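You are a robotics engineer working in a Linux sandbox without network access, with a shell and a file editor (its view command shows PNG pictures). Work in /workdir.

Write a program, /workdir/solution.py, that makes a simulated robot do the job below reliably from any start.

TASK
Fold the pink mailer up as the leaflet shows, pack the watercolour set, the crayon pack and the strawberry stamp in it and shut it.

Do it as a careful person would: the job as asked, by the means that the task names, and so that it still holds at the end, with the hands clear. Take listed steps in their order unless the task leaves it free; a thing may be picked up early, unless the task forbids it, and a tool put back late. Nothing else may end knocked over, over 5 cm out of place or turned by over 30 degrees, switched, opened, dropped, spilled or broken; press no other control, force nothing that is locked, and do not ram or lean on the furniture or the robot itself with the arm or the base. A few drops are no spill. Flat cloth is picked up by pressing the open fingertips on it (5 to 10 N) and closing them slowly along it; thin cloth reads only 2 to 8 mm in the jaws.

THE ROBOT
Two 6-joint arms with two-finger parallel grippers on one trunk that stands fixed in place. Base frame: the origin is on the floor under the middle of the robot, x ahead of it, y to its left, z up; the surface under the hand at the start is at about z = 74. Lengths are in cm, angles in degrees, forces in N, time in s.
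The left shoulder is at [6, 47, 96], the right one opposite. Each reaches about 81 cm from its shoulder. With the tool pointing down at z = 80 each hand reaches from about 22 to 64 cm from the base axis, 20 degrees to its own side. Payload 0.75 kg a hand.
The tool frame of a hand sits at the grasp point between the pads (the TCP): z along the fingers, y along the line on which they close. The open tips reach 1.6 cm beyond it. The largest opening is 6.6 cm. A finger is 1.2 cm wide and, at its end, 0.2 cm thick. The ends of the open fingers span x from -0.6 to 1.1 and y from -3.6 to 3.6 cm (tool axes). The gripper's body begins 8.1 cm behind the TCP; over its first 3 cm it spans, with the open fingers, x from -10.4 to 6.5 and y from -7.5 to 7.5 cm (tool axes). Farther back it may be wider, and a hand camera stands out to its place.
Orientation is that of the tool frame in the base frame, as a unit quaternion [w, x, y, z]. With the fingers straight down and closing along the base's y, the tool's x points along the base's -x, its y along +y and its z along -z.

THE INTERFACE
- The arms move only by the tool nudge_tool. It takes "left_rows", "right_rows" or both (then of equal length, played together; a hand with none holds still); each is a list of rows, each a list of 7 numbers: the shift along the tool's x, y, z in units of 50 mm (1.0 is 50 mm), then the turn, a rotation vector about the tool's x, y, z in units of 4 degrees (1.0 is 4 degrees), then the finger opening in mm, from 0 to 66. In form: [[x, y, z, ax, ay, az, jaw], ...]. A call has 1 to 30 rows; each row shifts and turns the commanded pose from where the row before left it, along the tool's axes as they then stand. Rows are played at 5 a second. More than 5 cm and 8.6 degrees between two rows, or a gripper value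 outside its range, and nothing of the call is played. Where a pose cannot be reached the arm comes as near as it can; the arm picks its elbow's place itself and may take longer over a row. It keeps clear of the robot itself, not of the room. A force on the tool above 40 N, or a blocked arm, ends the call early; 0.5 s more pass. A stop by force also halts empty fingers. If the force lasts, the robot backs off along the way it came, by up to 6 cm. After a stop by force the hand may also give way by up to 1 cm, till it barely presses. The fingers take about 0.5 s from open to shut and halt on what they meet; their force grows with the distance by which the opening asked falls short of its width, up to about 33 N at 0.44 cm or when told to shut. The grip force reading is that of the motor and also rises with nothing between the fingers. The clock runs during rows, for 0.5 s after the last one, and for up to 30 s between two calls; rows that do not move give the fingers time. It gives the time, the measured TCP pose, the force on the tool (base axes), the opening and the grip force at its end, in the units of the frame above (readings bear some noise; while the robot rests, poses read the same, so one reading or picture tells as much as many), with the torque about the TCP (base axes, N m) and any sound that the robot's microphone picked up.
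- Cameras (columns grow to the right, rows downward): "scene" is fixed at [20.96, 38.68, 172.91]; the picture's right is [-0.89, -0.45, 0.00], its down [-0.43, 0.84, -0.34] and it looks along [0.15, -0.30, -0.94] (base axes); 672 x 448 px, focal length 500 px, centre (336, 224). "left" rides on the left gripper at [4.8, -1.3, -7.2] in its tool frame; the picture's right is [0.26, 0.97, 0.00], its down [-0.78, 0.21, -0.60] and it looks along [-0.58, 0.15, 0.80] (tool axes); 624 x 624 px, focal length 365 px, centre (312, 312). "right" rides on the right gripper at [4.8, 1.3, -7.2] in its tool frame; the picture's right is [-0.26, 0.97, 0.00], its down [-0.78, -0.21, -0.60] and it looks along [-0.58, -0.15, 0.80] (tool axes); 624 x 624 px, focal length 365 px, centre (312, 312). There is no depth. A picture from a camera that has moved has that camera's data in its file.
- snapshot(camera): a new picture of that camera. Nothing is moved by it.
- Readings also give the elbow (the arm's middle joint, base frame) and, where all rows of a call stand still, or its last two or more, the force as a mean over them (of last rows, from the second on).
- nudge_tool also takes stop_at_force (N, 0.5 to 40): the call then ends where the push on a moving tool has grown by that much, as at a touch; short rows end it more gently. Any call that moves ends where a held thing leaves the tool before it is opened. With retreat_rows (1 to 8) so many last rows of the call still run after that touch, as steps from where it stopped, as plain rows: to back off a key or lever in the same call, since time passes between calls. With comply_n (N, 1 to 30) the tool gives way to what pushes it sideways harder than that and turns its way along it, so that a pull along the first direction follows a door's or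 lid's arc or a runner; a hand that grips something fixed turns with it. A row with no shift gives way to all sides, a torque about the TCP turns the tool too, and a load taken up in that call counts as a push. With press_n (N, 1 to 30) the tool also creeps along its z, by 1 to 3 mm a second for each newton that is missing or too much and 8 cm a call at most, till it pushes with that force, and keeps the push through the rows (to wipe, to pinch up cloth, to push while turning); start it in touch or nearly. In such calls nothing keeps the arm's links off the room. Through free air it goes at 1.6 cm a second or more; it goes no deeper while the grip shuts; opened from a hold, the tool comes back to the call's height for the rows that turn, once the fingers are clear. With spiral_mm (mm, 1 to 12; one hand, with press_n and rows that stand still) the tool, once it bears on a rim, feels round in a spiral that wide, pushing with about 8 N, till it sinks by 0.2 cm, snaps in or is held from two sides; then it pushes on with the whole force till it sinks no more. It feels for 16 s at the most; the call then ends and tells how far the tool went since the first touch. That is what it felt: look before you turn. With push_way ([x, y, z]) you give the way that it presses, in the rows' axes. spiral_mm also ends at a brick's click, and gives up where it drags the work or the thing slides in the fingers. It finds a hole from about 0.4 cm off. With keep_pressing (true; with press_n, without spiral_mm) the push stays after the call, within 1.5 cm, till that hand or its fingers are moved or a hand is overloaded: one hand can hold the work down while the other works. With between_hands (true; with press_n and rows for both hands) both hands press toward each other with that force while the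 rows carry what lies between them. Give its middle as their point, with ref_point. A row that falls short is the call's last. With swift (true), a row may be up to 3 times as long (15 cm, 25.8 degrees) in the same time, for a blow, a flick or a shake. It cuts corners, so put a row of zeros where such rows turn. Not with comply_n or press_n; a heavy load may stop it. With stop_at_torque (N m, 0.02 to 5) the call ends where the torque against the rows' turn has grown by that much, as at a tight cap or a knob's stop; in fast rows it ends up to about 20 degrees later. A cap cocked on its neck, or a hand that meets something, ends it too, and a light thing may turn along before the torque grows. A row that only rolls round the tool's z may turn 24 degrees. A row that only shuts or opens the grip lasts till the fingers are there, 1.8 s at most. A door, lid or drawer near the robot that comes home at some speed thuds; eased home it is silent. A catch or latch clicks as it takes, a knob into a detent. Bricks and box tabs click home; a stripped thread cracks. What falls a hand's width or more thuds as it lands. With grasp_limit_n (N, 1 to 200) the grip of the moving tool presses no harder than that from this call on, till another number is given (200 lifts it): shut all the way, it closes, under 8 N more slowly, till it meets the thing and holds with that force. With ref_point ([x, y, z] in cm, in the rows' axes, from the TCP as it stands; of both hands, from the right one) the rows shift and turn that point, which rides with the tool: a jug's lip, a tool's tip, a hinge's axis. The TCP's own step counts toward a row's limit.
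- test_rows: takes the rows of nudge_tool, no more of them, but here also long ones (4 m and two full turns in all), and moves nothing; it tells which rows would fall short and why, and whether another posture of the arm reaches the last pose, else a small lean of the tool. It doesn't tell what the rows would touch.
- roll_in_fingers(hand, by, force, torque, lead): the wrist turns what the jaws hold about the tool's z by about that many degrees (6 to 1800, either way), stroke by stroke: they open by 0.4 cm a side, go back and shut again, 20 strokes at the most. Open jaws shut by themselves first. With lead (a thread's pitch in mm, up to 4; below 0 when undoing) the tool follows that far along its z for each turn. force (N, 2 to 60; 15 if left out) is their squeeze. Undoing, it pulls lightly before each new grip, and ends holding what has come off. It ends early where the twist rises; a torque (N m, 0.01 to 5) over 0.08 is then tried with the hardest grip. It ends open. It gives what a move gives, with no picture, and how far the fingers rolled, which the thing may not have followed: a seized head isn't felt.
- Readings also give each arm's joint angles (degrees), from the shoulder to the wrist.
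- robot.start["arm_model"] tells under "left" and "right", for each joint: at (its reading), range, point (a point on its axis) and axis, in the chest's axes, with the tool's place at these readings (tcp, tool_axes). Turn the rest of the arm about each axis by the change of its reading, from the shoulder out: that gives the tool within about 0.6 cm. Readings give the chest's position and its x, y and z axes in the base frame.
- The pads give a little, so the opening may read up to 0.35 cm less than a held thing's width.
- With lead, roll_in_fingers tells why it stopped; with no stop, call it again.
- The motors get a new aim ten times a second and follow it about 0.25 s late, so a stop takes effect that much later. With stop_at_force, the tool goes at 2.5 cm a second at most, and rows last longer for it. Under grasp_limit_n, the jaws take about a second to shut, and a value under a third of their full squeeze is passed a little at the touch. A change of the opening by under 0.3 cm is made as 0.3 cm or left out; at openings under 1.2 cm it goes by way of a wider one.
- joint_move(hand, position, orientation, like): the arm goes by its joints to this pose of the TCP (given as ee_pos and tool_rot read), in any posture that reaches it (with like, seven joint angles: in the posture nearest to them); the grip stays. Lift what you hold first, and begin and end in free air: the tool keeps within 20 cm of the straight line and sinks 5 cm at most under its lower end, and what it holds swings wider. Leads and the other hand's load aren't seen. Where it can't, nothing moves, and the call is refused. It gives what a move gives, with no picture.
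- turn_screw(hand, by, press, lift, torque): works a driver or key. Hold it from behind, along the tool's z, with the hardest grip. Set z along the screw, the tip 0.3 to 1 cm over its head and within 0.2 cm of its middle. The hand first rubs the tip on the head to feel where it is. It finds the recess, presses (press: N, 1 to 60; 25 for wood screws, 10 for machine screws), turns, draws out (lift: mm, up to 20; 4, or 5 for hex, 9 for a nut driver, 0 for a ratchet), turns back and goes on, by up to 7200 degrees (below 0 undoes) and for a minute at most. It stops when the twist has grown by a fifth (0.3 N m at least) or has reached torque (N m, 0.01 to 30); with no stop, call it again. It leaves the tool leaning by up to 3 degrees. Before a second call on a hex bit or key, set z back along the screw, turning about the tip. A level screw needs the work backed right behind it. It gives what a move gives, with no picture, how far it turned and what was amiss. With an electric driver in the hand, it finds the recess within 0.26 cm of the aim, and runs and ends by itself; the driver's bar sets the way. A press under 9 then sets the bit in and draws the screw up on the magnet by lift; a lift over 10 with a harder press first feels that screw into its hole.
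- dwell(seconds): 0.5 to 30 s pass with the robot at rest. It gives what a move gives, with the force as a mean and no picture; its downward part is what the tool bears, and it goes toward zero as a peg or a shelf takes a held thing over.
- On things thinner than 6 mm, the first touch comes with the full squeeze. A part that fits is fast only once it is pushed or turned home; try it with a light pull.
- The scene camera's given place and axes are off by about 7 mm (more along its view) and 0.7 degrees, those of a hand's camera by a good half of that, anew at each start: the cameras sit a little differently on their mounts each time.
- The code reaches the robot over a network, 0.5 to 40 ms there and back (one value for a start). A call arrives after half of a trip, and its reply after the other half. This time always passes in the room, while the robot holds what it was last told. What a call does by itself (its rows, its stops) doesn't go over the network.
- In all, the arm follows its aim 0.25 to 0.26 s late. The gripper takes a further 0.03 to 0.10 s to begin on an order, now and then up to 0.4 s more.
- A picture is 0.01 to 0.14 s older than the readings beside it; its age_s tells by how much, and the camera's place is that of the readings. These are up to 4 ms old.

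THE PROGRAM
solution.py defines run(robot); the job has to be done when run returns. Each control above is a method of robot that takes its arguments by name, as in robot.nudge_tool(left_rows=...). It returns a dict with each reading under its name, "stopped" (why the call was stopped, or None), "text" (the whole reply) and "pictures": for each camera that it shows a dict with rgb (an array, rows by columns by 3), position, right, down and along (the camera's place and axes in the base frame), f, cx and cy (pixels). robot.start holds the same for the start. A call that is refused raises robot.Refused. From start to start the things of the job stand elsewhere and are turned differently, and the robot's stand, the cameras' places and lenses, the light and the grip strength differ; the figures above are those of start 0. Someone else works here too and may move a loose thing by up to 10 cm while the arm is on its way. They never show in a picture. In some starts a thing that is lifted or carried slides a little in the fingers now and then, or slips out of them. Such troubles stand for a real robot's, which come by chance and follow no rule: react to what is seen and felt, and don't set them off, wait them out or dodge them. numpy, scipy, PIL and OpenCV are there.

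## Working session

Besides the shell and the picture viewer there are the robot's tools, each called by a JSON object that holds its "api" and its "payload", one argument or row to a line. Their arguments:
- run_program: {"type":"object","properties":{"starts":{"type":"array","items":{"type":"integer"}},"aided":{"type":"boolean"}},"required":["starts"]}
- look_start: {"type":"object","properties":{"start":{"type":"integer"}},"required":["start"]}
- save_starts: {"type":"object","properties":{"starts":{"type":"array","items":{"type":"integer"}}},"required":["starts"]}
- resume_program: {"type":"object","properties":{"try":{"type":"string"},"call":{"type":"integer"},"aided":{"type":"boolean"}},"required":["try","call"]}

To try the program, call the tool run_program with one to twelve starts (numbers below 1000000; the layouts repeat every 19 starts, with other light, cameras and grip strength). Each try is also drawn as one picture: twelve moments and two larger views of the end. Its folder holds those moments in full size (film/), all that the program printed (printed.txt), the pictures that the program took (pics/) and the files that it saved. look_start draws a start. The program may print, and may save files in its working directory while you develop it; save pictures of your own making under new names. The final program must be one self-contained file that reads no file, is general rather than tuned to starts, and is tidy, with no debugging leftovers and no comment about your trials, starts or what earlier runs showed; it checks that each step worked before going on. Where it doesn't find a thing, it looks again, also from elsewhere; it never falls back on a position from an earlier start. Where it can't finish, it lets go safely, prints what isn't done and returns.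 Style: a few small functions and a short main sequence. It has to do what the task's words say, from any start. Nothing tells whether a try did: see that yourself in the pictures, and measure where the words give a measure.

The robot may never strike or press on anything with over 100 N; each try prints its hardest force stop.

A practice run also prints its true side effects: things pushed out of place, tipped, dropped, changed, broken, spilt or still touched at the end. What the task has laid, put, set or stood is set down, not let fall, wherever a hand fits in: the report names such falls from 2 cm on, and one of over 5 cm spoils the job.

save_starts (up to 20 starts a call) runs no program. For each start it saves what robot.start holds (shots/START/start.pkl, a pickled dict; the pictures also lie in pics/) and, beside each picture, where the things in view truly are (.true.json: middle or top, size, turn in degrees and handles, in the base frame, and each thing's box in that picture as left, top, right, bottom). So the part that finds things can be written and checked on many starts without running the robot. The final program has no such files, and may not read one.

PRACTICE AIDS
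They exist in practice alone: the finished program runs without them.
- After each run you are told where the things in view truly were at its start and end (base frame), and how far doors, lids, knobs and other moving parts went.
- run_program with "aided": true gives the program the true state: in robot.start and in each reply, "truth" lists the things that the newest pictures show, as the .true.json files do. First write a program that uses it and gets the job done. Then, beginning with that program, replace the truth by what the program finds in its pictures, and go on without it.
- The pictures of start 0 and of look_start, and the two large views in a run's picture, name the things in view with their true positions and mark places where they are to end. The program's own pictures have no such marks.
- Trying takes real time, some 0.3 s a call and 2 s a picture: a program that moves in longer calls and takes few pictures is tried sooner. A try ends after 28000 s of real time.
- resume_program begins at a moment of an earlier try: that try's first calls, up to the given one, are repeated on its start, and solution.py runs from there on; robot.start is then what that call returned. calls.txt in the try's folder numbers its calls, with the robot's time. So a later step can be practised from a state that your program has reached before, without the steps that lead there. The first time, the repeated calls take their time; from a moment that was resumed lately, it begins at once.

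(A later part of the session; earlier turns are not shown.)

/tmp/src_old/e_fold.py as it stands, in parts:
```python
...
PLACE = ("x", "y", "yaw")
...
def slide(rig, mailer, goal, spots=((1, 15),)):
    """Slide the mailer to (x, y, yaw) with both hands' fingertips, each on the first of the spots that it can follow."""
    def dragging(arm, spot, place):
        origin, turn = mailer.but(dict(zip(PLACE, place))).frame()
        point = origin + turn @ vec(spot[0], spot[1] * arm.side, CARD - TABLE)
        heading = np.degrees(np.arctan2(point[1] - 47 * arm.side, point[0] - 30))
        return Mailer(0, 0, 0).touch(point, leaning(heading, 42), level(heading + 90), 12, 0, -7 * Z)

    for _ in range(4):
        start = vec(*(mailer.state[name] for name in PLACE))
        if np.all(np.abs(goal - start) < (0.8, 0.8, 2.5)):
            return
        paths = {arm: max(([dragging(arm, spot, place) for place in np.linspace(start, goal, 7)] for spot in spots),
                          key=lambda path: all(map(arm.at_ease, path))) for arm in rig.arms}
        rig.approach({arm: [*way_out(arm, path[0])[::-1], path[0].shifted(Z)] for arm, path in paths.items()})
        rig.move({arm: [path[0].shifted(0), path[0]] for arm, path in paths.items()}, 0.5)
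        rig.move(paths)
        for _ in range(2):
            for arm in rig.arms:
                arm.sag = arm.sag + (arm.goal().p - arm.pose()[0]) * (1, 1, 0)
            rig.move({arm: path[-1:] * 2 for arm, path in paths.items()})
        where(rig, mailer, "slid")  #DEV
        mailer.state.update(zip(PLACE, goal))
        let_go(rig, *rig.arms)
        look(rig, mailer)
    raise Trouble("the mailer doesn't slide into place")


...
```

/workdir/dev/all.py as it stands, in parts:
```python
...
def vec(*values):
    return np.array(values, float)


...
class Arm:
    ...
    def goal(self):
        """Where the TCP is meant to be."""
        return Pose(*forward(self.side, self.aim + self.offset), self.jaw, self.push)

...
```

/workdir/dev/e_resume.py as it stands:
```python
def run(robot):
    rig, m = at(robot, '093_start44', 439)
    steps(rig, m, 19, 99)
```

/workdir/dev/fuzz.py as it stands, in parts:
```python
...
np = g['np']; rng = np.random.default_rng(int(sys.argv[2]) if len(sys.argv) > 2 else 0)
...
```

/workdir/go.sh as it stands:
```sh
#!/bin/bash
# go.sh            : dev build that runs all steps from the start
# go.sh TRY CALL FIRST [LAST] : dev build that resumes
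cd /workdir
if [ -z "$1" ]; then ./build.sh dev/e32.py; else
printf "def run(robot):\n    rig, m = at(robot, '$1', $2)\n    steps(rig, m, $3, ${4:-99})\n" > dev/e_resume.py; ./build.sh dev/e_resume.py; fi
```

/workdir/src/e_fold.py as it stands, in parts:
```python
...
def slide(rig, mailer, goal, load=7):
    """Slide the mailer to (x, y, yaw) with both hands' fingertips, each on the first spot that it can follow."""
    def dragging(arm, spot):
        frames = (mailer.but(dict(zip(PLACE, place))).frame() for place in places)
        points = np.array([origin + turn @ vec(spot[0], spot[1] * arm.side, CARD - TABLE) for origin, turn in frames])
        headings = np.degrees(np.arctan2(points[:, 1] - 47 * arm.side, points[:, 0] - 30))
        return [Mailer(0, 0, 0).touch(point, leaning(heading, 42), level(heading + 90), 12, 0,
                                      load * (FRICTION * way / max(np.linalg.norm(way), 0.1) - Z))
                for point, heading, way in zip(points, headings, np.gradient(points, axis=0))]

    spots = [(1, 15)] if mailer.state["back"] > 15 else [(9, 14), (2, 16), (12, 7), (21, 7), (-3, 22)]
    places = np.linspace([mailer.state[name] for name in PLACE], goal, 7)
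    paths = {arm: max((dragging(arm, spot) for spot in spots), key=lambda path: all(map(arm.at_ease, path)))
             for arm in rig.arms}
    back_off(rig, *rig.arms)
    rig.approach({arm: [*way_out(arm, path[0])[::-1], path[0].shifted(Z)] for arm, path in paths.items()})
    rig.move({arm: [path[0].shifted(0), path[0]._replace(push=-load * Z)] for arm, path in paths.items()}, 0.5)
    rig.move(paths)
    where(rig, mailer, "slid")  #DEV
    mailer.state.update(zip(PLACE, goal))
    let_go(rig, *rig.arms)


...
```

View /tmp/m.png

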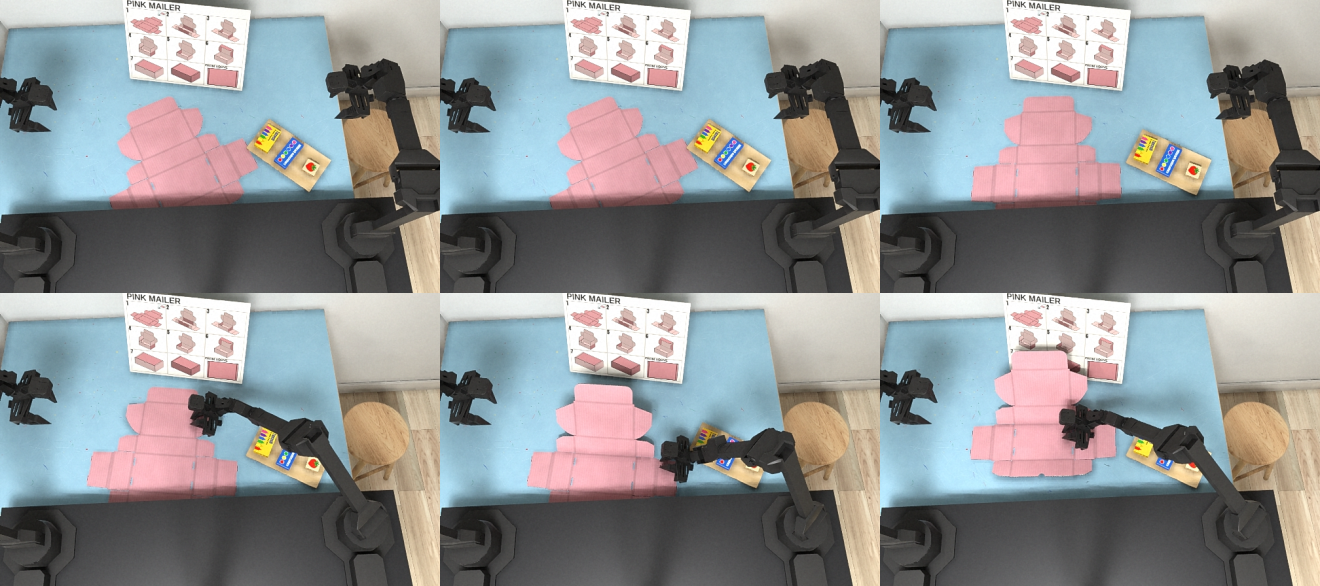

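```bash
cd /workdir && ./go.sh && (python3 dev/fuzz.py 60 2>&1 | tail -8 | cut -c1-200); python3 - <<'E'
p='src/e_fold.py'; s=open(p).read()
old='''    places = np.linspace([mailer.state[name] for name in PLACE], goal, 7)
'''
new='''    start = vec(*(mailer.state[name] for name in PLACE))
    pace = (1.5, 0.6 if goal[1] > start[1] + 2 else 1.5, 1.5)  # to the left first, away from the board
    places = start + (goal - start) * np.linspace(0, 1, 7)[:, None] ** pace
'''
assert old in s
open(p,'w').write(s.replace(old,new))
E
./go.sh && (python3 dev/fuzz.py 60 2>&1 | tail -8 | cut -c1-200); head -40 dev/fuzz.py
```

```text
tight ('3 push_front_wall:972/pry:912', 'left', 5) 2.0
tight ('12 roll_side:1127/roll_over:1098', 'left', 6) 0.9
tight ('12 roll_side:1127/roll_over:1099', 'left', 6) 2.3
tight ('12 roll_side:1133/back_off:682', 'left', 3) 2.2
tight ('15 pack:1371/put:1344', 'right', 2) 1.9
tight ('3 push_front_wall:974/pry:914', 'left', 5) 2.0
tight ('12 roll_side:1129/roll_over:1100', 'left', 6) 0.9
tight ('12 roll_side:1129/roll_over:1101', 'left', 6) 2.3
tight ('12 roll_side:1135/back_off:682', 'left', 3) 2.2
tight ('15 pack:1373/put:1346', 'right', 2) 1.9
"""dry runs with the mailer anywhere within tolerance and random joint offsets: lists what can't be reached"""
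import sys, os, io, contextlib, traceback, collections
os.makedirs('/tmp/dry', exist_ok=True); os.chdir('/tmp/dry')
g = {'__name__': 'sol', 'DRY': True}
exec(compile(open('/workdir/solution.py').read(), 'solution.py', 'exec'), g)
np = g['np']; rng = np.random.default_rng(int(sys.argv[2]) if len(sys.argv) > 2 else 0)
class Fake:
    start = {}; Refused = Exception
    def __getattr__(self, n): return lambda **k: {}
worst = {}; STAGE = ['']
def play(self, tracks, **o):
    fr = [f for f in traceback.extract_stack() if f.filename == 'solution.py' and f.name not in ('move', 'approach', 'park', 'run', 'steps', 'fold', 'take_hold', 'let_go', 'bring')][-2:]
    tag = STAGE[0] + ' ' + '/'.join(f'{f.name}:{f.lineno}' for f in fr)
    for arm, track in tracks.items():
        Q = np.array([t[0] for t in track]); d = np.minimum(Q - g['JOINT_LOW'], g['JOINT_HIGH'] - Q)
        j = int(d.min(0).argmin()); key = (tag, arm.name, j + 1); worst[key] = min(worst.get(key, 99), d.min())
        q, jaw, arm.push = track[-1]; arm.aim = arm.read = q; arm.jaw = jaw; arm.width = jaw / 10 or 4.98
    self.reply = {'text': '', 'stopped': None}
g["Rig"].align = lambda s: None; g["Rig"].play = play; g['Rig'].update = lambda s, r: None
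for n in ('truth', 'relook', 'checkpoint', 'where', 'check', 'report', '_save'): g[n] = lambda *a, **k: None
LOOK = {}
def look(rig, m, *creases):
    for c in creases:
        if LOOK.get(c): m.state[c] = LOOK[c].pop(0)
g['look'] = look; g.update(g.get('DRY_STUBS', {}))
_bring = g['bring']
def bring(rig, m, goal):
    was = [m.state[k] for k in g['PLACE']]; _bring(rig, m, goal)
    if was != [m.state[k] for k in g['PLACE']] or rng.random() < 0.2: m.state.update(zip(g['PLACE'], np.array(goal) + np.clip(rng.normal(0, 1, 3), -0.99, 0.99) * g['TOLERANCE']))
g['bring'] = bring
def pr(*a, **k):
    if a and a[0] == '==': STAGE[0] = str(a[1])
g['print'] = pr
fails = collections.defaultdict(list)
def failed(rig, e):
    tb = [f for f in traceback.extract_tb(e.__traceback__) if f.name not in ('move', 'approach', 'reach', 'fold', 'take_hold', '<listcomp>', '<dictcomp>', 'bring')]
    fails[STAGE[0] + ' ' + '/'.join(f'{f.name}:{f.lineno}' for f in tb)].append((str(e)[4:], np.round([rig.m.state[k] for k in g['PLACE']], 1).tolist()))
    raise Skip
class Skip(Exception): pass
g['failed'] = failed
```

```bash
cd /workdir && sed -n 41,70p dev/fuzz.py | cut -c1-220; python3 dev/fuzz.py 150 3 2>&1 | grep -v ^tight | tail -5 | cut -c1-250
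```

```text
N = int(sys.argv[1]) if len(sys.argv) > 1 else 10
for i in range(N):
    rig, m = g['restore'](Fake(), '/workdir/runs/017_start5/ck_ready.pkl'); g['park'](rig, *rig.arms)
    for a in rig.arms: a.offset = rng.normal(0, 1, 6) * (0.8, 0.5, 0.5, 2.5, 1.5, 2.5)
    LOOK.update({k: list(v) for k, v in g['DRY_LOOK'].items()})
    try: g['steps'](rig, m)
    except Skip: pass
    except g['Trouble'] as e:
        with contextlib.suppress(Skip): failed(rig, e)
for k, v in fails.items(): print('FAIL', k, len(v), v[:2])
for k, v in worst.items():
    if v < 2.5: print('tight', k, round(v, 1))
```

{"api": "run_program", "payload": {
  "starts": [106,122,112,113,114,115,116,117,118,125,126,128],
  "aided": true
}}

```text
start 106: the program ran to its end; ended at 1244 s after 483 calls; force stops 0; side effects: none; picture: runs/116_start106/film.png
truly, at the start (base frame, cm): pink mailer middle [32.0, -2.0, 74.2], turned -90.0 degrees; watercolour set middle [42.6, -29.1, 75.7], turned 112.0 degrees; pink mailer inside top [32.4, -2.0, 74.3], turned -90.0 degrees; crayon pack middle [50.6, -25.6, 75.8], turned 117.0 degrees; strawberry stamp middle [34.5, -32.6, 75.8], turned 119.0 degrees; prize board middle [42.6, -29.1, 74.5], turned 114.0 degrees; pink mailer right inner wall middle [32.1, -23.7, 74.2], turned to -0.0 degrees (shut 90.0, open 0.0); pink mailer right wall top middle [32.1, -20.0, 74.2], turned to -0.0 degrees (shut 90.0, open 0.0); pink mailer right back ear middle [42.0, -15.5, 74.2], turned to 0.0 degrees (shut 90.0, open 0.0); pink mailer right outer wall middle [32.0, -16.3, 74.2], turned to 0.0 degrees (shut 90.0, open 0.0); pink mailer front wall middle [22.0, -2.1, 74.2], turned to 0.0 degrees (shut 90.0, open 0.0); pink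 mailer left outer wall middle [31.9, 12.2, 74.2], turned to 0.0 degrees (shut 90.0, open 0.0); pink mailer left front ear middle [22.0, 11.4, 74.2], turned to -0.0 degrees (shut 90.0, open 0.0); pink mailer left wall top middle [31.9, 15.9, 74.2], turned to -0.0 degrees (shut 90.0, open 0.0); pink mailer back wall middle [42.1, -2.0, 74.1], turned to 0.0 degrees (shut 90.0, open 0.0); pink mailer left back ear middle [41.9, 11.5, 74.1], turned to 0.0 degrees (shut 90.0, open 0.0)
truly, at the end (base frame, cm): prize board middle [42.7, -28.0, 74.4], turned 109.0 degrees; pink mailer right wall top middle [38.6, -10.7, 80.9], turned to 93.5 degrees (shut 90.0, open 0.0); pink mailer left wall top middle [37.6, 10.3, 80.9], turned to 94.4 degrees (shut 90.0, open 0.0); pink mailer right outer wall middle [38.6, -11.1, 77.6], turned to 89.6 degrees (shut 90.0, open 0.0); pink mailer right inner wall middle [38.6, -10.3, 77.6], turned to 85.9 degrees (shut 90.0, open 0.0); pink mailer left outer wall middle [37.6, 10.6, 77.6], turned to 89.6 degrees (shut 90.0, open 0.0); pink mailer right lid wing middle [38.6, -9.7, 78.2], turned to 94.9 degrees (shut 90.0, open 0.0); pink mailer left inner wall middle [37.6, 9.9, 77.5], turned to 84.9 degrees (shut 90.0, open 0.0); pink mailer left lid wing middle [37.7, 9.3, 78.2], turned to 94.4 degrees (shut 90.0, open 0.0)
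truly, parts that move: pink mailer right inner wall turns from 90 (shut) to 0 (open) degrees: -0 at the start, -0 to 108.6 on the way, 85.9 at the end; pink mailer right wall top turns from 90 (shut) to 0 (open) degrees: -0 at the start, -1 to 98.7 on the way, 93.5 at the end; pink mailer right back ear turns from 90 (shut) to 0 (open) degrees: 0 at the start, -1.6 to 140.2 on the way, 89.6 at the end; pink mailer right outer wall turns from 90 (shut) to 0 (open) degrees: 0 at the start, -2.6 to 90.8 on the way, 89.6 at the end; pink mailer front wall turns from 90 (shut) to 0 (open) degrees: 0 at the start, 0 to 150.7 on the way, 89.2 at the end; pink mailer left outer wall turns from 90 (shut) to 0 (open) degrees: 0 at the start, -0.2 to 90.4 on the way, 89.6 at the end; pink mailer left front ear turns from 90 (shut) to 0 (open) degrees: -0 at the start, -42.6 to 142.9 on the way, 89.6 at the end; pink mailer left wall top turns from 90 (shut) to 0 (open) degrees: -0 at the start, -0 to 98.8 on the way, 94.4 at the end

start 122: the program ran to its end; ended at 1283 s after 495 calls; force stops 0; side effects: none; picture: runs/116_start122/film.png
truly, at the start (base frame, cm): pink mailer middle [27.8, 5.0, 74.2], turned -67.0 degrees; watercolour set middle [36.2, -31.0, 75.7], turned 138.0 degrees; pink mailer inside top [28.2, 5.1, 74.3], turned -67.0 degrees; crayon pack middle [41.8, -24.3, 75.8], turned 143.0 degrees; strawberry stamp middle [30.6, -37.8, 75.8], turned 145.0 degrees; pink mailer back wall middle [37.1, 8.9, 74.1], turned to 0.0 degrees (shut 90.0, open 0.0); pink mailer right back ear middle [42.2, -3.6, 74.1], turned to 0.0 degrees (shut 90.0, open 0.0); prize board middle [36.2, -31.0, 74.5], turned 140.0 degrees; pink mailer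 right outer wall middle [33.4, -8.2, 74.2], turned to 0.0 degrees (shut 90.0, open 0.0); pink mailer lid middle [46.2, 12.7, 74.1], turned to -0.0 degrees (shut 90.0, open 0.0); pink mailer right wall top middle [34.8, -11.6, 74.2], turned to -0.0 degrees (shut 90.0, open 0.0); pink mailer right lid wing middle [51.1, 1.4, 74.1], turned to 0.0 degrees (shut 90.0, open 0.0); pink mailer front wall middle [18.6, 1.1, 74.2], turned to -0.0 degrees (shut 90.0, open 0.0); pink mailer right inner wall middle [36.2, -15.0, 74.1], turned to -0.0 degrees (shut 90.0, open 0.0); pink mailer left back ear middle [31.8, 21.2, 74.1], turned to 0.0 degrees (shut 90.0, open 0.0); pink mailer right front ear middle [23.9, -11.3, 74.2], turned to -0.0 degrees (shut 90.0, open 0.0)
truly, at the end (base frame, cm): prize board middle [36.1, -31.1, 74.4], turned 140.0 degrees; pink mailer right wall top middle [39.4, -10.9, 80.9], turned to 93.6 degrees (shut 90.0, open 0.0); pink mailer left wall top middle [38.5, 10.1, 80.9], turned to 94.5 degrees (shut 90.0, open 0.0); pink mailer right outer wall middle [39.4, -11.3, 77.6], turned to 89.6 degrees (shut 90.0, open 0.0); pink mailer right inner wall middle [39.4, -10.6, 77.6], turned to 85.8 degrees (shut 90.0, open 0.0); pink mailer right lid wing middle [39.4, -9.9, 78.2], turned to 95.0 degrees (shut 90.0, open 0.0); pink mailer left outer wall middle [38.5, 10.4, 77.6], turned to 89.6 degrees (shut 90.0, open 0.0); pink mailer left inner wall middle [38.5, 9.7, 77.5], turned to 84.9 degrees (shut 90.0, open 0.0); pink mailer left lid wing middle [38.6, 9.0, 78.2], turned to 94.9 degrees (shut 90.0, open 0.0)
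truly, parts that move: pink mailer back wall turns from 90 (shut) to 0 (open) degrees: 0 at the start, -0.1 to 91.1 on the way, 91.1 at the end; pink mailer right back ear turns from 90 (shut) to 0 (open) degrees: 0 at the start, -4.1 to 139.8 on the way, 89.6 at the end; pink mailer right outer wall turns from 90 (shut) to 0 (open) degrees: 0 at the start, -1.1 to 90.6 on the way, 89.6 at the end; pink mailer lid turns from 90 (shut) to 0 (open) degrees: -0 at the start, -14.6 to 90.9 on the way, 90.9 at the end; pink mailer right wall top turns from 90 (shut) to 0 (open) degrees: -0 at the start, -1 to 99.5 on the way, 93.6 at the end; pink mailer right lid wing turns from 90 (shut) to 0 (open) degrees: 0 at the start, -0.4 to 164.3 on the way, 95 at the end; pink mailer front wall turns from 90 (shut) to 0 (open) degrees: -0 at the start, -0 to 154.2 on the way, 89.2 at the end; pink mailer right inner wall turns from 90 (shut) to 0 (open) degrees: -0 at the start, -0 to 109.6 on the way, 85.8 at the end

start 112: the program ran to its end; ended at 1258 s after 491 calls; force stops 1, the hardest at 40 N; side effects: none; picture: runs/116_start112/film.png
truly, at the start (base frame, cm): pink mailer middle [32.9, 12.6, 74.1], turned -81.0 degrees; watercolour set middle [39.8, -30.0, 75.7], turned 59.0 degrees; pink mailer inside top [33.3, 12.7, 74.3], turned -81.0 degrees; crayon pack middle [47.5, -34.3, 75.7], turned 64.0 degrees; strawberry stamp middle [32.2, -25.7, 75.8], turned 66.0 degrees; pink mailer right outer wall middle [35.2, -1.4, 74.1], turned to 0.0 degrees (shut 90.0, open 0.0); pink mailer right wall top middle [35.8, -5.1, 74.1], turned to 0.0 degrees (shut 90.0, open 0.0); pink mailer right back ear middle [44.9, 0.9, 74.1], turned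 to 0.0 degrees (shut 90.0, open 0.0); pink mailer right front ear middle [25.3, -2.3, 74.1], turned to -0.0 degrees (shut 90.0, open 0.0); pink mailer right inner wall middle [36.4, -8.8, 74.1], turned to 0.0 degrees (shut 90.0, open 0.0); pink mailer back wall middle [42.9, 14.2, 74.1], turned to -0.0 degrees (shut 90.0, open 0.0); pink mailer front wall middle [23.0, 11.0, 74.1], turned to 0.0 degrees (shut 90.0, open 0.0); pink mailer right lid wing middle [54.7, 3.7, 74.1], turned to 0.0 degrees (shut 90.0, open 0.0); prize board middle [39.8, -30.0, 74.4], turned 61.0 degrees; pink mailer lid middle [52.6, 15.8, 74.1], turned to 0.0 degrees (shut 90.0, open 0.0); pink mailer left outer wall middle [30.7, 26.7, 74.1], turned to 0.0 degrees (shut 90.0, open 0.0)
truly, at the end (base frame, cm): prize board middle [39.8, -30.0, 74.4], turned 61.0 degrees; pink mailer right wall top middle [38.9, -10.8, 80.9], turned to 94.1 degrees (shut 90.0, open 0.0); pink mailer left wall top middle [37.6, 10.2, 80.9], turned to 94.2 degrees (shut 90.0, open 0.0); pink mailer right outer wall middle [38.9, -11.2, 77.6], turned to 89.6 degrees (shut 90.0, open 0.0); pink mailer right inner wall middle [38.9, -10.5, 77.6], turned to 85.3 degrees (shut 90.0, open 0.0); pink mailer right lid wing middle [38.8, -9.8, 78.2], turned to 94.8 degrees (shut 90.0, open 0.0); pink mailer left outer wall middle [37.6, 10.5, 77.6], turned to 89.6 degrees (shut 90.0, open 0.0); pink mailer left inner wall middle [37.6, 9.8, 77.5], turned to 85.2 degrees (shut 90.0, open 0.0); pink mailer left lid wing middle [37.6, 9.3, 78.2], turned to 91.7 degrees (shut 90.0, open 0.0)
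truly, parts that move: pink mailer right outer wall turns from 90 (shut) to 0 (open) degrees: 0 at the start, -1.2 to 90.6 on the way, 89.6 at the end; pink mailer right wall top turns from 90 (shut) to 0 (open) degrees: 0 at the start, -0.9 to 98.2 on the way, 94.1 at the end; pink mailer right back ear turns from 90 (shut) to 0 (open) degrees: 0 at the start, -4.1 to 141.3 on the way, 89.6 at the end; pink mailer right front ear turns from 90 (shut) to 0 (open) degrees: -0 at the start, -42.6 to 143.4 on the way, 89.6 at the end; pink mailer right inner wall turns from 90 (shut) to 0 (open) degrees: 0 at the start, 0 to 105.6 on the way, 85.3 at the end; pink mailer back wall turns from 90 (shut) to 0 (open) degrees: -0 at the start, -0 to 91.1 on the way, 91.1 at the end; pink mailer front wall turns from 90 (shut) to 0 (open) degrees: 0 at the start, 0 to 150.7 on the way, 89.2 at the end; pink mailer right lid wing turns from 90 (shut) to 0 (open) degrees: 0 at the start, -1.6 to 165.4 on the way, 94.8 at the end

start 113: the program ran to its end; ended at 1244 s after 483 calls; force stops 0; side effects: none; picture: runs/116_start113/film.png
truly, at the start (base frame, cm): pink mailer middle [37.6, 9.4, 74.1], turned -54.0 degrees; watercolour set middle [42.2, -26.1, 75.7], turned -67.0 degrees; pink mailer inside top [37.9, 9.7, 74.3], turned -54.0 degrees; crayon pack middle [34.2, -29.8, 75.7], turned -62.0 degrees; strawberry stamp middle [50.2, -22.4, 75.8], turned -60.0 degrees; pink mailer front wall middle [29.6, 3.5, 74.1], turned to 0.0 degrees (shut 90.0, open 0.0); pink mailer left outer wall middle [29.1, 20.9, 74.1], turned to 0.0 degrees (shut 90.0, open 0.0); pink mailer back wall middle [45.7, 15.4, 74.1], turned to -0.0 degrees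 (shut 90.0, open 0.0); pink mailer left front ear middle [21.6, 14.4, 74.1], turned to -0.0 degrees (shut 90.0, open 0.0); prize board middle [42.2, -26.1, 74.4], turned -65.0 degrees; pink mailer left wall top middle [26.9, 23.9, 74.1], turned to 0.0 degrees (shut 90.0, open 0.0); pink mailer left back ear middle [37.6, 26.2, 74.1], turned to 0.0 degrees (shut 90.0, open 0.0); pink mailer right outer wall middle [46.1, -2.0, 74.1], turned to 0.0 degrees (shut 90.0, open 0.0); pink mailer right front ear middle [37.7, -7.3, 74.1], turned to -0.0 degrees (shut 90.0, open 0.0); pink mailer left inner wall middle [24.7, 26.9, 74.1], turned to 0.0 degrees (shut 90.0, open 0.0); pink mailer right back ear middle [53.6, 4.5, 74.1], turned to 0.0 degrees (shut 90.0, open 0.0)
truly, at the end (base frame, cm): pink mailer middle [38.6, -0.3, 74.1], turned -86.0 degrees; prize board middle [42.2, -26.1, 74.4], turned -65.0 degrees; pink mailer right wall top middle [39.3, -10.8, 80.9], turned to 93.3 degrees (shut 90.0, open 0.0); pink mailer left wall top middle [37.9, 10.2, 80.9], turned to 94.7 degrees (shut 90.0, open 0.0); pink mailer right outer wall middle [39.3, -11.1, 77.6], turned to 89.6 degrees (shut 90.0, open 0.0); pink mailer right inner wall middle [39.3, -10.4, 77.6], turned to 86.1 degrees (shut 90.0, open 0.0); pink mailer right lid wing middle [39.3, -9.8, 78.2], turned to 94.8 degrees (shut 90.0, open 0.0); pink mailer left outer wall middle [37.9, 10.5, 77.6], turned to 89.6 degrees (shut 90.0, open 0.0); pink mailer left inner wall middle [37.9, 9.8, 77.5], turned to 84.7 degrees (shut 90.0, open 0.0); pink mailer left lid wing middle [38.0, 9.2, 78.2], turned to 94.4 degrees (shut 90.0, open 0.0)
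truly, parts that move: pink mailer front wall turns from 90 (shut) to 0 (open) degrees: 0 at the start, 0 to 151.1 on the way, 89.2 at the end; pink mailer left outer wall turns from 90 (shut) to 0 (open) degrees: 0 at the start, -0.5 to 90.4 on the way, 89.6 at the end; pink mailer back wall turns from 90 (shut) to 0 (open) degrees: -0 at the start, -0.1 to 91.1 on the way, 91.1 at the end; pink mailer left front ear turns from 90 (shut) to 0 (open) degrees: -0 at the start, -44.2 to 146.5 on the way, 89.6 at the end; pink mailer left wall top turns from 90 (shut) to 0 (open) degrees: 0 at the start, 0 to 99.5 on the way, 94.7 at the end; pink mailer left back ear turns from 90 (shut) to 0 (open) degrees: 0 at the start, -4.3 to 141.5 on the way, 89.6 at the end; pink mailer right outer wall turns from 90 (shut) to 0 (open) degrees: 0 at the start, -1.6 to 91 on the way, 89.6 at the end; pink mailer right front ear turns from 90 (shut) to 0 (open) degrees: -0 at the start, -44.2 to 140.6 on the way, 89.6 at the end

start 114: the program ran to its end; ended at 1245 s after 478 calls; force stops 0; side effects: none; picture: runs/116_start114/film.png
truly, at the start (base frame, cm): pink mailer middle [28.8, 18.9, 74.1], turned -97.0 degrees; watercolour set middle [45.3, -25.5, 75.7], turned 64.0 degrees; pink mailer inside top [29.2, 18.8, 74.3], turned -97.0 degrees; crayon pack middle [53.4, -29.1, 75.7], turned 69.0 degrees; strawberry stamp middle [37.3, -21.9, 75.8], turned 71.0 degrees; pink mailer right inner wall middle [26.2, -2.6, 74.1], turned to 0.0 degrees (shut 90.0, open 0.0); pink mailer right outer wall middle [27.1, 4.7, 74.1], turned to 0.0 degrees (shut 90.0, open 0.0); pink mailer right wall top middle [26.6, 1.0, 74.1], turned to 0.0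 degrees (shut 90.0, open 0.0); prize board middle [45.3, -25.5, 74.4], turned 66.0 degrees; pink mailer right front ear middle [17.3, 6.7, 74.1], turned to -0.0 degrees (shut 90.0, open 0.0); pink mailer right back ear middle [37.0, 4.3, 74.1], turned to 0.0 degrees (shut 90.0, open 0.0); pink mailer front wall middle [18.9, 20.1, 74.1], turned to 0.0 degrees (shut 90.0, open 0.0); pink mailer back wall middle [38.8, 17.6, 74.1], turned to -0.0 degrees (shut 90.0, open 0.0); pink mailer right lid wing middle [47.2, 4.2, 74.1], turned to 0.0 degrees (shut 90.0, open 0.0); pink mailer lid middle [48.6, 16.4, 74.1], turned to 0.0 degrees (shut 90.0, open 0.0); pink mailer left outer wall middle [30.6, 33.0, 74.1], turned to 0.0 degrees (shut 90.0, open 0.0)
truly, at the end (base frame, cm): prize board middle [45.3, -25.5, 74.4], turned 66.0 degrees; pink mailer right wall top middle [40.1, -11.0, 80.9], turned to 93.9 degrees (shut 90.0, open 0.0); pink mailer right outer wall middle [40.1, -11.4, 77.6], turned to 89.6 degrees (shut 90.0, open 0.0); pink mailer left wall top middle [38.8, 10.0, 80.9], turned to 94.3 degrees (shut 90.0, open 0.0); pink mailer right inner wall middle [40.1, -10.7, 77.6], turned to 85.5 degrees (shut 90.0, open 0.0); pink mailer right lid wing middle [40.0, -10.1, 78.2], turned to 91.7 degrees (shut 90.0, open 0.0); pink mailer left outer wall middle [38.7, 10.3, 77.6], turned to 89.6 degrees (shut 90.0, open 0.0); pink mailer left inner wall middle [38.8, 9.6, 77.5], turned to 85.1 degrees (shut 90.0, open 0.0); pink mailer left lid wing middle [38.8, 9.0, 78.2], turned to 92.8 degrees (shut 90.0, open 0.0)
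truly, parts that move: pink mailer right inner wall turns from 90 (shut) to 0 (open) degrees: 0 at the start, 0 to 109.6 on the way, 85.5 at the end; pink mailer right outer wall turns from 90 (shut) to 0 (open) degrees: 0 at the start, -2.3 to 90.8 on the way, 89.6 at the end; pink mailer right wall top turns from 90 (shut) to 0 (open) degrees: 0 at the start, -0.9 to 98.2 on the way, 93.9 at the end; pink mailer right front ear turns from 90 (shut) to 0 (open) degrees: -0 at the start, -44.7 to 142.3 on the way, 89.6 at the end; pink mailer right back ear turns from 90 (shut) to 0 (open) degrees: 0 at the start, -4.6 to 143.7 on the way, 89.6 at the end; pink mailer front wall turns from 90 (shut) to 0 (open) degrees: 0 at the start, 0 to 151.2 on the way, 89.2 at the end; pink mailer back wall turns from 90 (shut) to 0 (open) degrees: -0 at the start, -0 to 91.1 on the way, 91.1 at the end; pink mailer right lid wing turns from 90 (shut) to 0 (open) degrees: 0 at the start, -1.9 to 166.5 on the way, 91.7 at the end

start 115: the program ran to its end; ended at 1274 s after 491 calls; force stops 0; side effects: none; picture: runs/116_start115/film.png
truly, at the start (base frame, cm): pink mailer middle [37.8, 14.6, 74.1], turned -66.0 degrees; watercolour set middle [57.0, -29.6, 75.7], turned 93.0 degrees; pink mailer inside top [38.2, 14.8, 74.3], turned -66.0 degrees; crayon pack middle [65.7, -28.8, 75.7], turned 98.0 degrees; strawberry stamp middle [48.2, -30.4, 75.8], turned 100.0 degrees; pink mailer front wall middle [28.6, 10.6, 74.1], turned to 0.0 degrees (shut 90.0, open 0.0); prize board middle [57.0, -29.6, 74.4], turned 95.0 degrees; pink mailer right front ear middle [34.1, -1.7, 74.1], turned to -0.0 degrees (shut 90.0, open 0.0); pink mailer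 right outer wall middle [43.5, 1.5, 74.1], turned to 0.0 degrees (shut 90.0, open 0.0); pink mailer right wall top middle [45.0, -1.9, 74.1], turned to 0.0 degrees (shut 90.0, open 0.0); pink mailer back wall middle [47.0, 18.6, 74.1], turned to -0.0 degrees (shut 90.0, open 0.0); pink mailer left front ear middle [23.3, 23.0, 74.1], turned to -0.0 degrees (shut 90.0, open 0.0); pink mailer right back ear middle [52.3, 6.2, 74.1], turned to 0.0 degrees (shut 90.0, open 0.0); pink mailer left outer wall middle [32.1, 27.7, 74.1], turned to 0.0 degrees (shut 90.0, open 0.0); pink mailer right inner wall middle [46.4, -5.3, 74.1], turned to 0.0 degrees (shut 90.0, open 0.0); pink mailer left wall top middle [30.6, 31.1, 74.1], turned to 0.0 degrees (shut 90.0, open 0.0)
truly, at the end (base frame, cm): prize board middle [56.8, -29.6, 74.4], turned 95.0 degrees; pink mailer right wall top middle [38.8, -10.6, 80.9], turned to 93.7 degrees (shut 90.0, open 0.0); pink mailer left wall top middle [37.5, 10.4, 80.9], turned to 94.8 degrees (shut 90.0, open 0.0); pink mailer right outer wall middle [38.8, -10.9, 77.6], turned to 89.6 degrees (shut 90.0, open 0.0); pink mailer left outer wall middle [37.5, 10.8, 77.6], turned to 89.6 degrees (shut 90.0, open 0.0); pink mailer right inner wall middle [38.8, -10.2, 77.6], turned to 85.7 degrees (shut 90.0, open 0.0); pink mailer left inner wall middle [37.5, 10.0, 77.5], turned to 84.6 degrees (shut 90.0, open 0.0); pink mailer right lid wing middle [38.7, -9.5, 78.2], turned to 95.0 degrees (shut 90.0, open 0.0); pink mailer left lid wing middle [37.6, 9.4, 78.2], turned to 93.9 degrees (shut 90.0, open 0.0)
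truly, parts that move: pink mailer front wall turns from 90 (shut) to 0 (open) degrees: 0 at the start, 0 to 150.4 on the way, 89.2 at the end; pink mailer right front ear turns from 90 (shut) to 0 (open) degrees: -0 at the start, -41.6 to 141.7 on the way, 89.6 at the end; pink mailer right outer wall turns from 90 (shut) to 0 (open) degrees: 0 at the start, -1.5 to 90.5 on the way, 89.6 at the end; pink mailer right wall top turns from 90 (shut) to 0 (open) degrees: 0 at the start, -1 to 98.1 on the way, 93.7 at the end; pink mailer back wall turns from 90 (shut) to 0 (open) degrees: -0 at the start, -0.1 to 91.1 on the way, 91.1 at the end; pink mailer left front ear turns from 90 (shut) to 0 (open) degrees: -0 at the start, -41.6 to 140.4 on the way, 89.6 at the end; pink mailer right back ear turns from 90 (shut) to 0 (open) degrees: 0 at the start, -4.3 to 139.2 on the way, 89.6 at the end; pink mailer left outer wall turns from 90 (shut) to 0 (open) degrees: 0 at the start, 0 to 90.4 on the way, 89.6 at the end

start 116: the program ran to its end; ended at 1257 s after 484 calls; force stops 0; side effects: none; picture: runs/116_start116/film.png
truly, at the start (base frame, cm): pink mailer middle [32.1, 14.5, 74.1], turned -81.0 degrees; watercolour set middle [49.9, -26.8, 75.7], turned -75.0 degrees; pink mailer inside top [32.5, 14.5, 74.3], turned -81.0 degrees; crayon pack middle [41.5, -29.5, 75.7], turned -70.0 degrees; strawberry stamp middle [58.3, -24.2, 75.8], turned -68.0 degrees; pink mailer right outer wall middle [34.3, 0.4, 74.1], turned to 0.0 degrees (shut 90.0, open 0.0); pink mailer back wall middle [42.1, 16.0, 74.1], turned to -0.0 degrees (shut 90.0, open 0.0); pink mailer right back ear middle [44.0, 2.6, 74.1], turned to 0.0 degrees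 (shut 90.0, open 0.0); pink mailer right wall top middle [34.8, -3.3, 74.1], turned to 0.0 degrees (shut 90.0, open 0.0); pink mailer front wall middle [22.2, 13.0, 74.1], turned to 0.0 degrees (shut 90.0, open 0.0); pink mailer right front ear middle [24.4, -0.4, 74.1], turned to -0.0 degrees (shut 90.0, open 0.0); pink mailer right inner wall middle [35.4, -6.9, 74.1], turned to 0.0 degrees (shut 90.0, open 0.0); prize board middle [49.9, -26.8, 74.4], turned -73.0 degrees; pink mailer lid middle [51.9, 17.5, 74.1], turned to 0.0 degrees (shut 90.0, open 0.0); pink mailer left outer wall middle [30.0, 28.6, 74.1], turned to 0.0 degrees (shut 90.0, open 0.0); pink mailer right lid wing middle [53.8, 5.4, 74.1], turned to 0.0 degrees (shut 90.0, open 0.0)
truly, at the end (base frame, cm): prize board middle [49.9, -26.8, 74.4], turned -73.0 degrees; pink mailer right wall top middle [38.9, -10.8, 80.9], turned to 94.2 degrees (shut 90.0, open 0.0); pink mailer left wall top middle [37.1, 10.1, 80.9], turned to 94.5 degrees (shut 90.0, open 0.0); pink mailer right outer wall middle [39.0, -11.1, 77.6], turned to 89.6 degrees (shut 90.0, open 0.0); pink mailer right inner wall middle [38.9, -10.4, 77.5], turned to 85.2 degrees (shut 90.0, open 0.0); pink mailer right lid wing middle [38.9, -9.8, 78.2], turned to 93.6 degrees (shut 90.0, open 0.0); pink mailer left outer wall middle [37.1, 10.5, 77.6], turned to 89.6 degrees (shut 90.0, open 0.0); pink mailer left inner wall middle [37.1, 9.8, 77.5], turned to 84.9 degrees (shut 90.0, open 0.0); pink mailer left lid wing middle [37.2, 9.2, 78.2], turned to 93.6 degrees (shut 90.0, open 0.0)
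truly, parts that move: pink mailer right outer wall turns from 90 (shut) to 0 (open) degrees: 0 at the start, -3.3 to 90.5 on the way, 89.6 at the end; pink mailer back wall turns from 90 (shut) to 0 (open) degrees: -0 at the start, -0.1 to 91.1 on the way, 91.1 at the end; pink mailer right back ear turns from 90 (shut) to 0 (open) degrees: 0 at the start, -5.1 to 140.2 on the way, 89.6 at the end; pink mailer right wall top turns from 90 (shut) to 0 (open) degrees: 0 at the start, -1 to 98.1 on the way, 94.2 at the end; pink mailer front wall turns from 90 (shut) to 0 (open) degrees: 0 at the start, 0 to 148.6 on the way, 89.2 at the end; pink mailer right front ear turns from 90 (shut) to 0 (open) degrees: -0 at the start, -34.3 to 146.3 on the way, 89.6 at the end; pink mailer right inner wall turns from 90 (shut) to 0 (open) degrees: 0 at the start, 0 to 109.5 on the way, 85.2 at the end; pink mailer lid turns from 90 (shut) to 0 (open) degrees: 0 at the start, -14.9 to 90.9 on the way, 90.9 at the end

start 117: the program ran to its end; ended at 1242 s after 482 calls; force stops 0; side effects: none; picture: runs/116_start117/film.png
truly, at the start (base frame, cm): pink mailer middle [30.0, 6.0, 74.1], turned -115.0 degrees; watercolour set middle [42.3, -35.2, 75.7], turned 47.0 degrees; pink mailer inside top [30.4, 5.8, 74.3], turned -115.0 degrees; crayon pack middle [48.9, -41.0, 75.7], turned 52.0 degrees; strawberry stamp middle [35.7, -29.4, 75.8], turned 54.0 degrees; pink mailer right outer wall middle [24.0, -6.9, 74.1], turned to 0.0 degrees (shut 90.0, open 0.0); pink mailer right back ear middle [33.3, -10.4, 74.1], turned to 0.0 degrees (shut 90.0, open 0.0); pink mailer right wall top middle [22.4, -10.3, 74.1], turned to 0.0 degrees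 (shut 90.0, open 0.0); pink mailer back wall middle [39.1, 1.8, 74.1], turned to -0.0 degrees (shut 90.0, open 0.0); pink mailer right front ear middle [15.3, -2.1, 74.1], turned to -0.0 degrees (shut 90.0, open 0.0); pink mailer front wall middle [20.9, 10.2, 74.1], turned to 0.0 degrees (shut 90.0, open 0.0); pink mailer right inner wall middle [20.9, -13.7, 74.1], turned to 0.0 degrees (shut 90.0, open 0.0); pink mailer right lid wing middle [43.0, -13.6, 74.1], turned to 0.0 degrees (shut 90.0, open 0.0); prize board middle [42.3, -35.2, 74.4], turned 49.0 degrees; pink mailer lid middle [48.1, -2.4, 74.1], turned to 0.0 degrees (shut 90.0, open 0.0); pink mailer left outer wall middle [36.0, 18.9, 74.1], turned to 0.0 degrees (shut 90.0, open 0.0)
truly, at the end (base frame, cm): prize board middle [42.3, -35.2, 74.4], turned 49.0 degrees; pink mailer right wall top middle [39.3, -10.3, 80.9], turned to 94.1 degrees (shut 90.0, open 0.0); pink mailer left wall top middle [38.6, 10.7, 80.9], turned to 94.6 degrees (shut 90.0, open 0.0); pink mailer right outer wall middle [39.4, -10.7, 77.6], turned to 89.6 degrees (shut 90.0, open 0.0); pink mailer left outer wall middle [38.6, 11.0, 77.6], turned to 89.6 degrees (shut 90.0, open 0.0); pink mailer right inner wall middle [39.3, -10.0, 77.6], turned to 85.3 degrees (shut 90.0, open 0.0); pink mailer right lid wing middle [39.3, -9.3, 78.2], turned to 94.6 degrees (shut 90.0, open 0.0); pink mailer left inner wall middle [38.6, 10.3, 77.5], turned to 84.8 degrees (shut 90.0, open 0.0); pink mailer left lid wing middle [38.6, 9.7, 78.2], turned to 94.6 degrees (shut 90.0, open 0.0)
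truly, parts that move: pink mailer right outer wall turns from 90 (shut) to 0 (open) degrees: 0 at the start, -2.4 to 90.4 on the way, 89.6 at the end; pink mailer right back ear turns from 90 (shut) to 0 (open) degrees: 0 at the start, -5.3 to 139.4 on the way, 89.6 at the end; pink mailer right wall top turns from 90 (shut) to 0 (open) degrees: 0 at the start, -0.8 to 98.2 on the way, 94.1 at the end; pink mailer back wall turns from 90 (shut) to 0 (open) degrees: -0 at the start, -0.1 to 91.1 on the way, 91.1 at the end; pink mailer right front ear turns from 90 (shut) to 0 (open) degrees: -0 at the start, -39.2 to 143.5 on the way, 89.6 at the end; pink mailer front wall turns from 90 (shut) to 0 (open) degrees: 0 at the start, 0 to 149.8 on the way, 89.2 at the end; pink mailer right inner wall turns from 90 (shut) to 0 (open) degrees: 0 at the start, 0 to 109.6 on the way, 85.3 at the end; pink mailer right lid wing turns from 90 (shut) to 0 (open) degrees: 0 at the start, -3.4 to 165.3 on the way, 94.6 at the end

start 118: the program ran to its end; ended at 1303 s after 523 calls; force stops 0; side effects: none; picture: runs/116_start118/film.png
truly, at the start (base frame, cm): pink mailer middle [29.6, 2.8, 74.2], turned -62.0 degrees; watercolour set middle [38.8, -34.3, 75.7], turned -1.0 degrees; pink mailer inside top [29.9, 3.0, 74.3], turned -62.0 degrees; crayon pack middle [39.0, -43.1, 75.8], turned 4.0 degrees; strawberry stamp middle [38.6, -25.5, 75.8], turned 6.0 degrees; pink mailer front wall middle [20.7, -2.0, 74.1], turned to 0.0 degrees (shut 90.0, open 0.0); pink mailer right outer wall middle [36.4, -9.7, 74.2], turned to 0.0 degrees (shut 90.0, open 0.0); pink mailer back wall middle [38.4, 7.6, 74.2], turned to -0.0 degrees (shut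 90.0, open 0.0); pink mailer right front ear middle [27.3, -13.8, 74.1], turned to -0.0 degrees (shut 90.0, open 0.0); pink mailer right wall top middle [38.1, -13.0, 74.2], turned to -0.0 degrees (shut 90.0, open 0.0); pink mailer right back ear middle [44.7, -4.3, 74.2], turned to -0.0 degrees (shut 90.0, open 0.0); pink mailer left outer wall middle [22.8, 15.3, 74.2], turned to -0.0 degrees (shut 90.0, open 0.0); pink mailer right inner wall middle [39.9, -16.2, 74.2], turned to -0.0 degrees (shut 90.0, open 0.0); pink mailer left back ear middle [31.9, 19.4, 74.2], turned to 0.0 degrees (shut 90.0, open 0.0); pink mailer lid middle [47.1, 12.3, 74.2], turned to 0.0 degrees (shut 90.0, open 0.0); pink mailer left inner wall middle [19.2, 21.9, 74.2], turned to -0.0 degrees (shut 90.0, open 0.0)
truly, at the end (base frame, cm): prize board middle [38.8, -34.3, 74.4], turned 1.0 degrees; pink mailer left wall top middle [38.6, 10.4, 80.9], turned to 94.5 degrees (shut 90.0, open 0.0); pink mailer right wall top middle [40.6, -10.5, 80.9], turned to 93.6 degrees (shut 90.0, open 0.0); pink mailer left outer wall middle [38.6, 10.8, 77.6], turned to 89.6 degrees (shut 90.0, open 0.0); pink mailer right outer wall middle [40.6, -10.8, 77.6], turned to 89.6 degrees (shut 90.0, open 0.0); pink mailer left inner wall middle [38.6, 10.1, 77.5], turned to 84.8 degrees (shut 90.0, open 0.0); pink mailer left lid wing middle [38.7, 9.6, 78.2], turned to 90.8 degrees (shut 90.0, open 0.0); pink mailer right inner wall middle [40.6, -10.1, 77.6], turned to 85.7 degrees (shut 90.0, open 0.0); pink mailer right lid wing middle [40.5, -9.5, 78.2], turned to 94.5 degrees (shut 90.0, open 0.0)
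truly, parts that move: pink mailer front wall turns from 90 (shut) to 0 (open) degrees: 0 at the start, 0 to 150.3 on the way, 89.2 at the end; pink mailer right outer wall turns from 90 (shut) to 0 (open) degrees: 0 at the start, -2.9 to 90.4 on the way, 89.6 at the end; pink mailer back wall turns from 90 (shut) to 0 (open) degrees: -0 at the start, -0 to 91.1 on the way, 91.1 at the end; pink mailer right front ear turns from 90 (shut) to 0 (open) degrees: -0 at the start, -40.9 to 142.7 on the way, 89.6 at the end; pink mailer right wall top turns from 90 (shut) to 0 (open) degrees: -0 at the start, -0.8 to 99.3 on the way, 93.6 at the end; pink mailer right back ear turns from 90 (shut) to 0 (open) degrees: -0 at the start, -4 to 142 on the way, 89.6 at the end; pink mailer left outer wall turns from 90 (shut) to 0 (open) degrees: -0 at the start, -0 to 90.4 on the way, 89.6 at the end; pink mailer right inner wall turns from 90 (shut) to 0 (open) degrees: -0 at the start, -0 to 108.8 on the way, 85.7 at the end

start 125: the program ran to its end; ended at 1259 s after 492 calls; force stops 1, the hardest at 40 N; side effects: none; picture: runs/116_start125/film.png
truly, at the start (base frame, cm): pink mailer middle [32.0, -2.1, 74.2], turned -90.0 degrees; watercolour set middle [42.5, -29.1, 75.7], turned 112.0 degrees; pink mailer inside top [32.4, -2.1, 74.3], turned -90.0 degrees; crayon pack middle [50.6, -25.6, 75.8], turned 117.0 degrees; strawberry stamp middle [34.5, -32.6, 75.8], turned 119.0 degrees; prize board middle [42.5, -29.1, 74.5], turned 114.0 degrees; pink mailer front wall middle [22.0, -2.1, 74.2], turned to 0.0 degrees (shut 90.0, open 0.0); pink mailer left outer wall middle [31.9, 12.2, 74.2], turned to 0.0 degrees (shut 90.0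, open 0.0); pink mailer left front ear middle [22.0, 11.4, 74.2], turned to -0.0 degrees (shut 90.0, open 0.0); pink mailer back wall middle [42.1, -2.0, 74.1], turned to 0.0 degrees (shut 90.0, open 0.0); pink mailer right inner wall middle [32.1, -23.7, 74.2], turned to -0.0 degrees (shut 90.0, open 0.0); pink mailer left wall top middle [31.9, 15.9, 74.2], turned to -0.0 degrees (shut 90.0, open 0.0); pink mailer left back ear middle [41.9, 11.5, 74.1], turned to 0.0 degrees (shut 90.0, open 0.0); pink mailer right outer wall middle [32.0, -16.3, 74.2], turned to 0.0 degrees (shut 90.0, open 0.0); pink mailer right front ear middle [22.1, -15.6, 74.2], turned to -0.0 degrees (shut 90.0, open 0.0); pink mailer left inner wall middle [31.9, 19.6, 74.2], turned to -0.0 degrees (shut 90.0, open 0.0)
truly, at the end (base frame, cm): prize board middle [42.7, -28.0, 74.4], turned 109.0 degrees; pink mailer right wall top middle [37.8, -10.9, 80.9], turned to 93.4 degrees (shut 90.0, open 0.0); pink mailer left wall top middle [37.5, 10.1, 80.9], turned to 94.4 degrees (shut 90.0, open 0.0); pink mailer right outer wall middle [37.8, -11.2, 77.6], turned to 89.6 degrees (shut 90.0, open 0.0); pink mailer right inner wall middle [37.8, -10.5, 77.6], turned to 86.0 degrees (shut 90.0, open 0.0); pink mailer right lid wing middle [37.8, -9.9, 78.2], turned to 93.8 degrees (shut 90.0, open 0.0); pink mailer left outer wall middle [37.5, 10.5, 77.6], turned to 89.6 degrees (shut 90.0, open 0.0); pink mailer left inner wall middle [37.5, 9.7, 77.5], turned to 84.9 degrees (shut 90.0, open 0.0); pink mailer left lid wing middle [37.5, 9.1, 78.2], turned to 95.0 degrees (shut 90.0, open 0.0)
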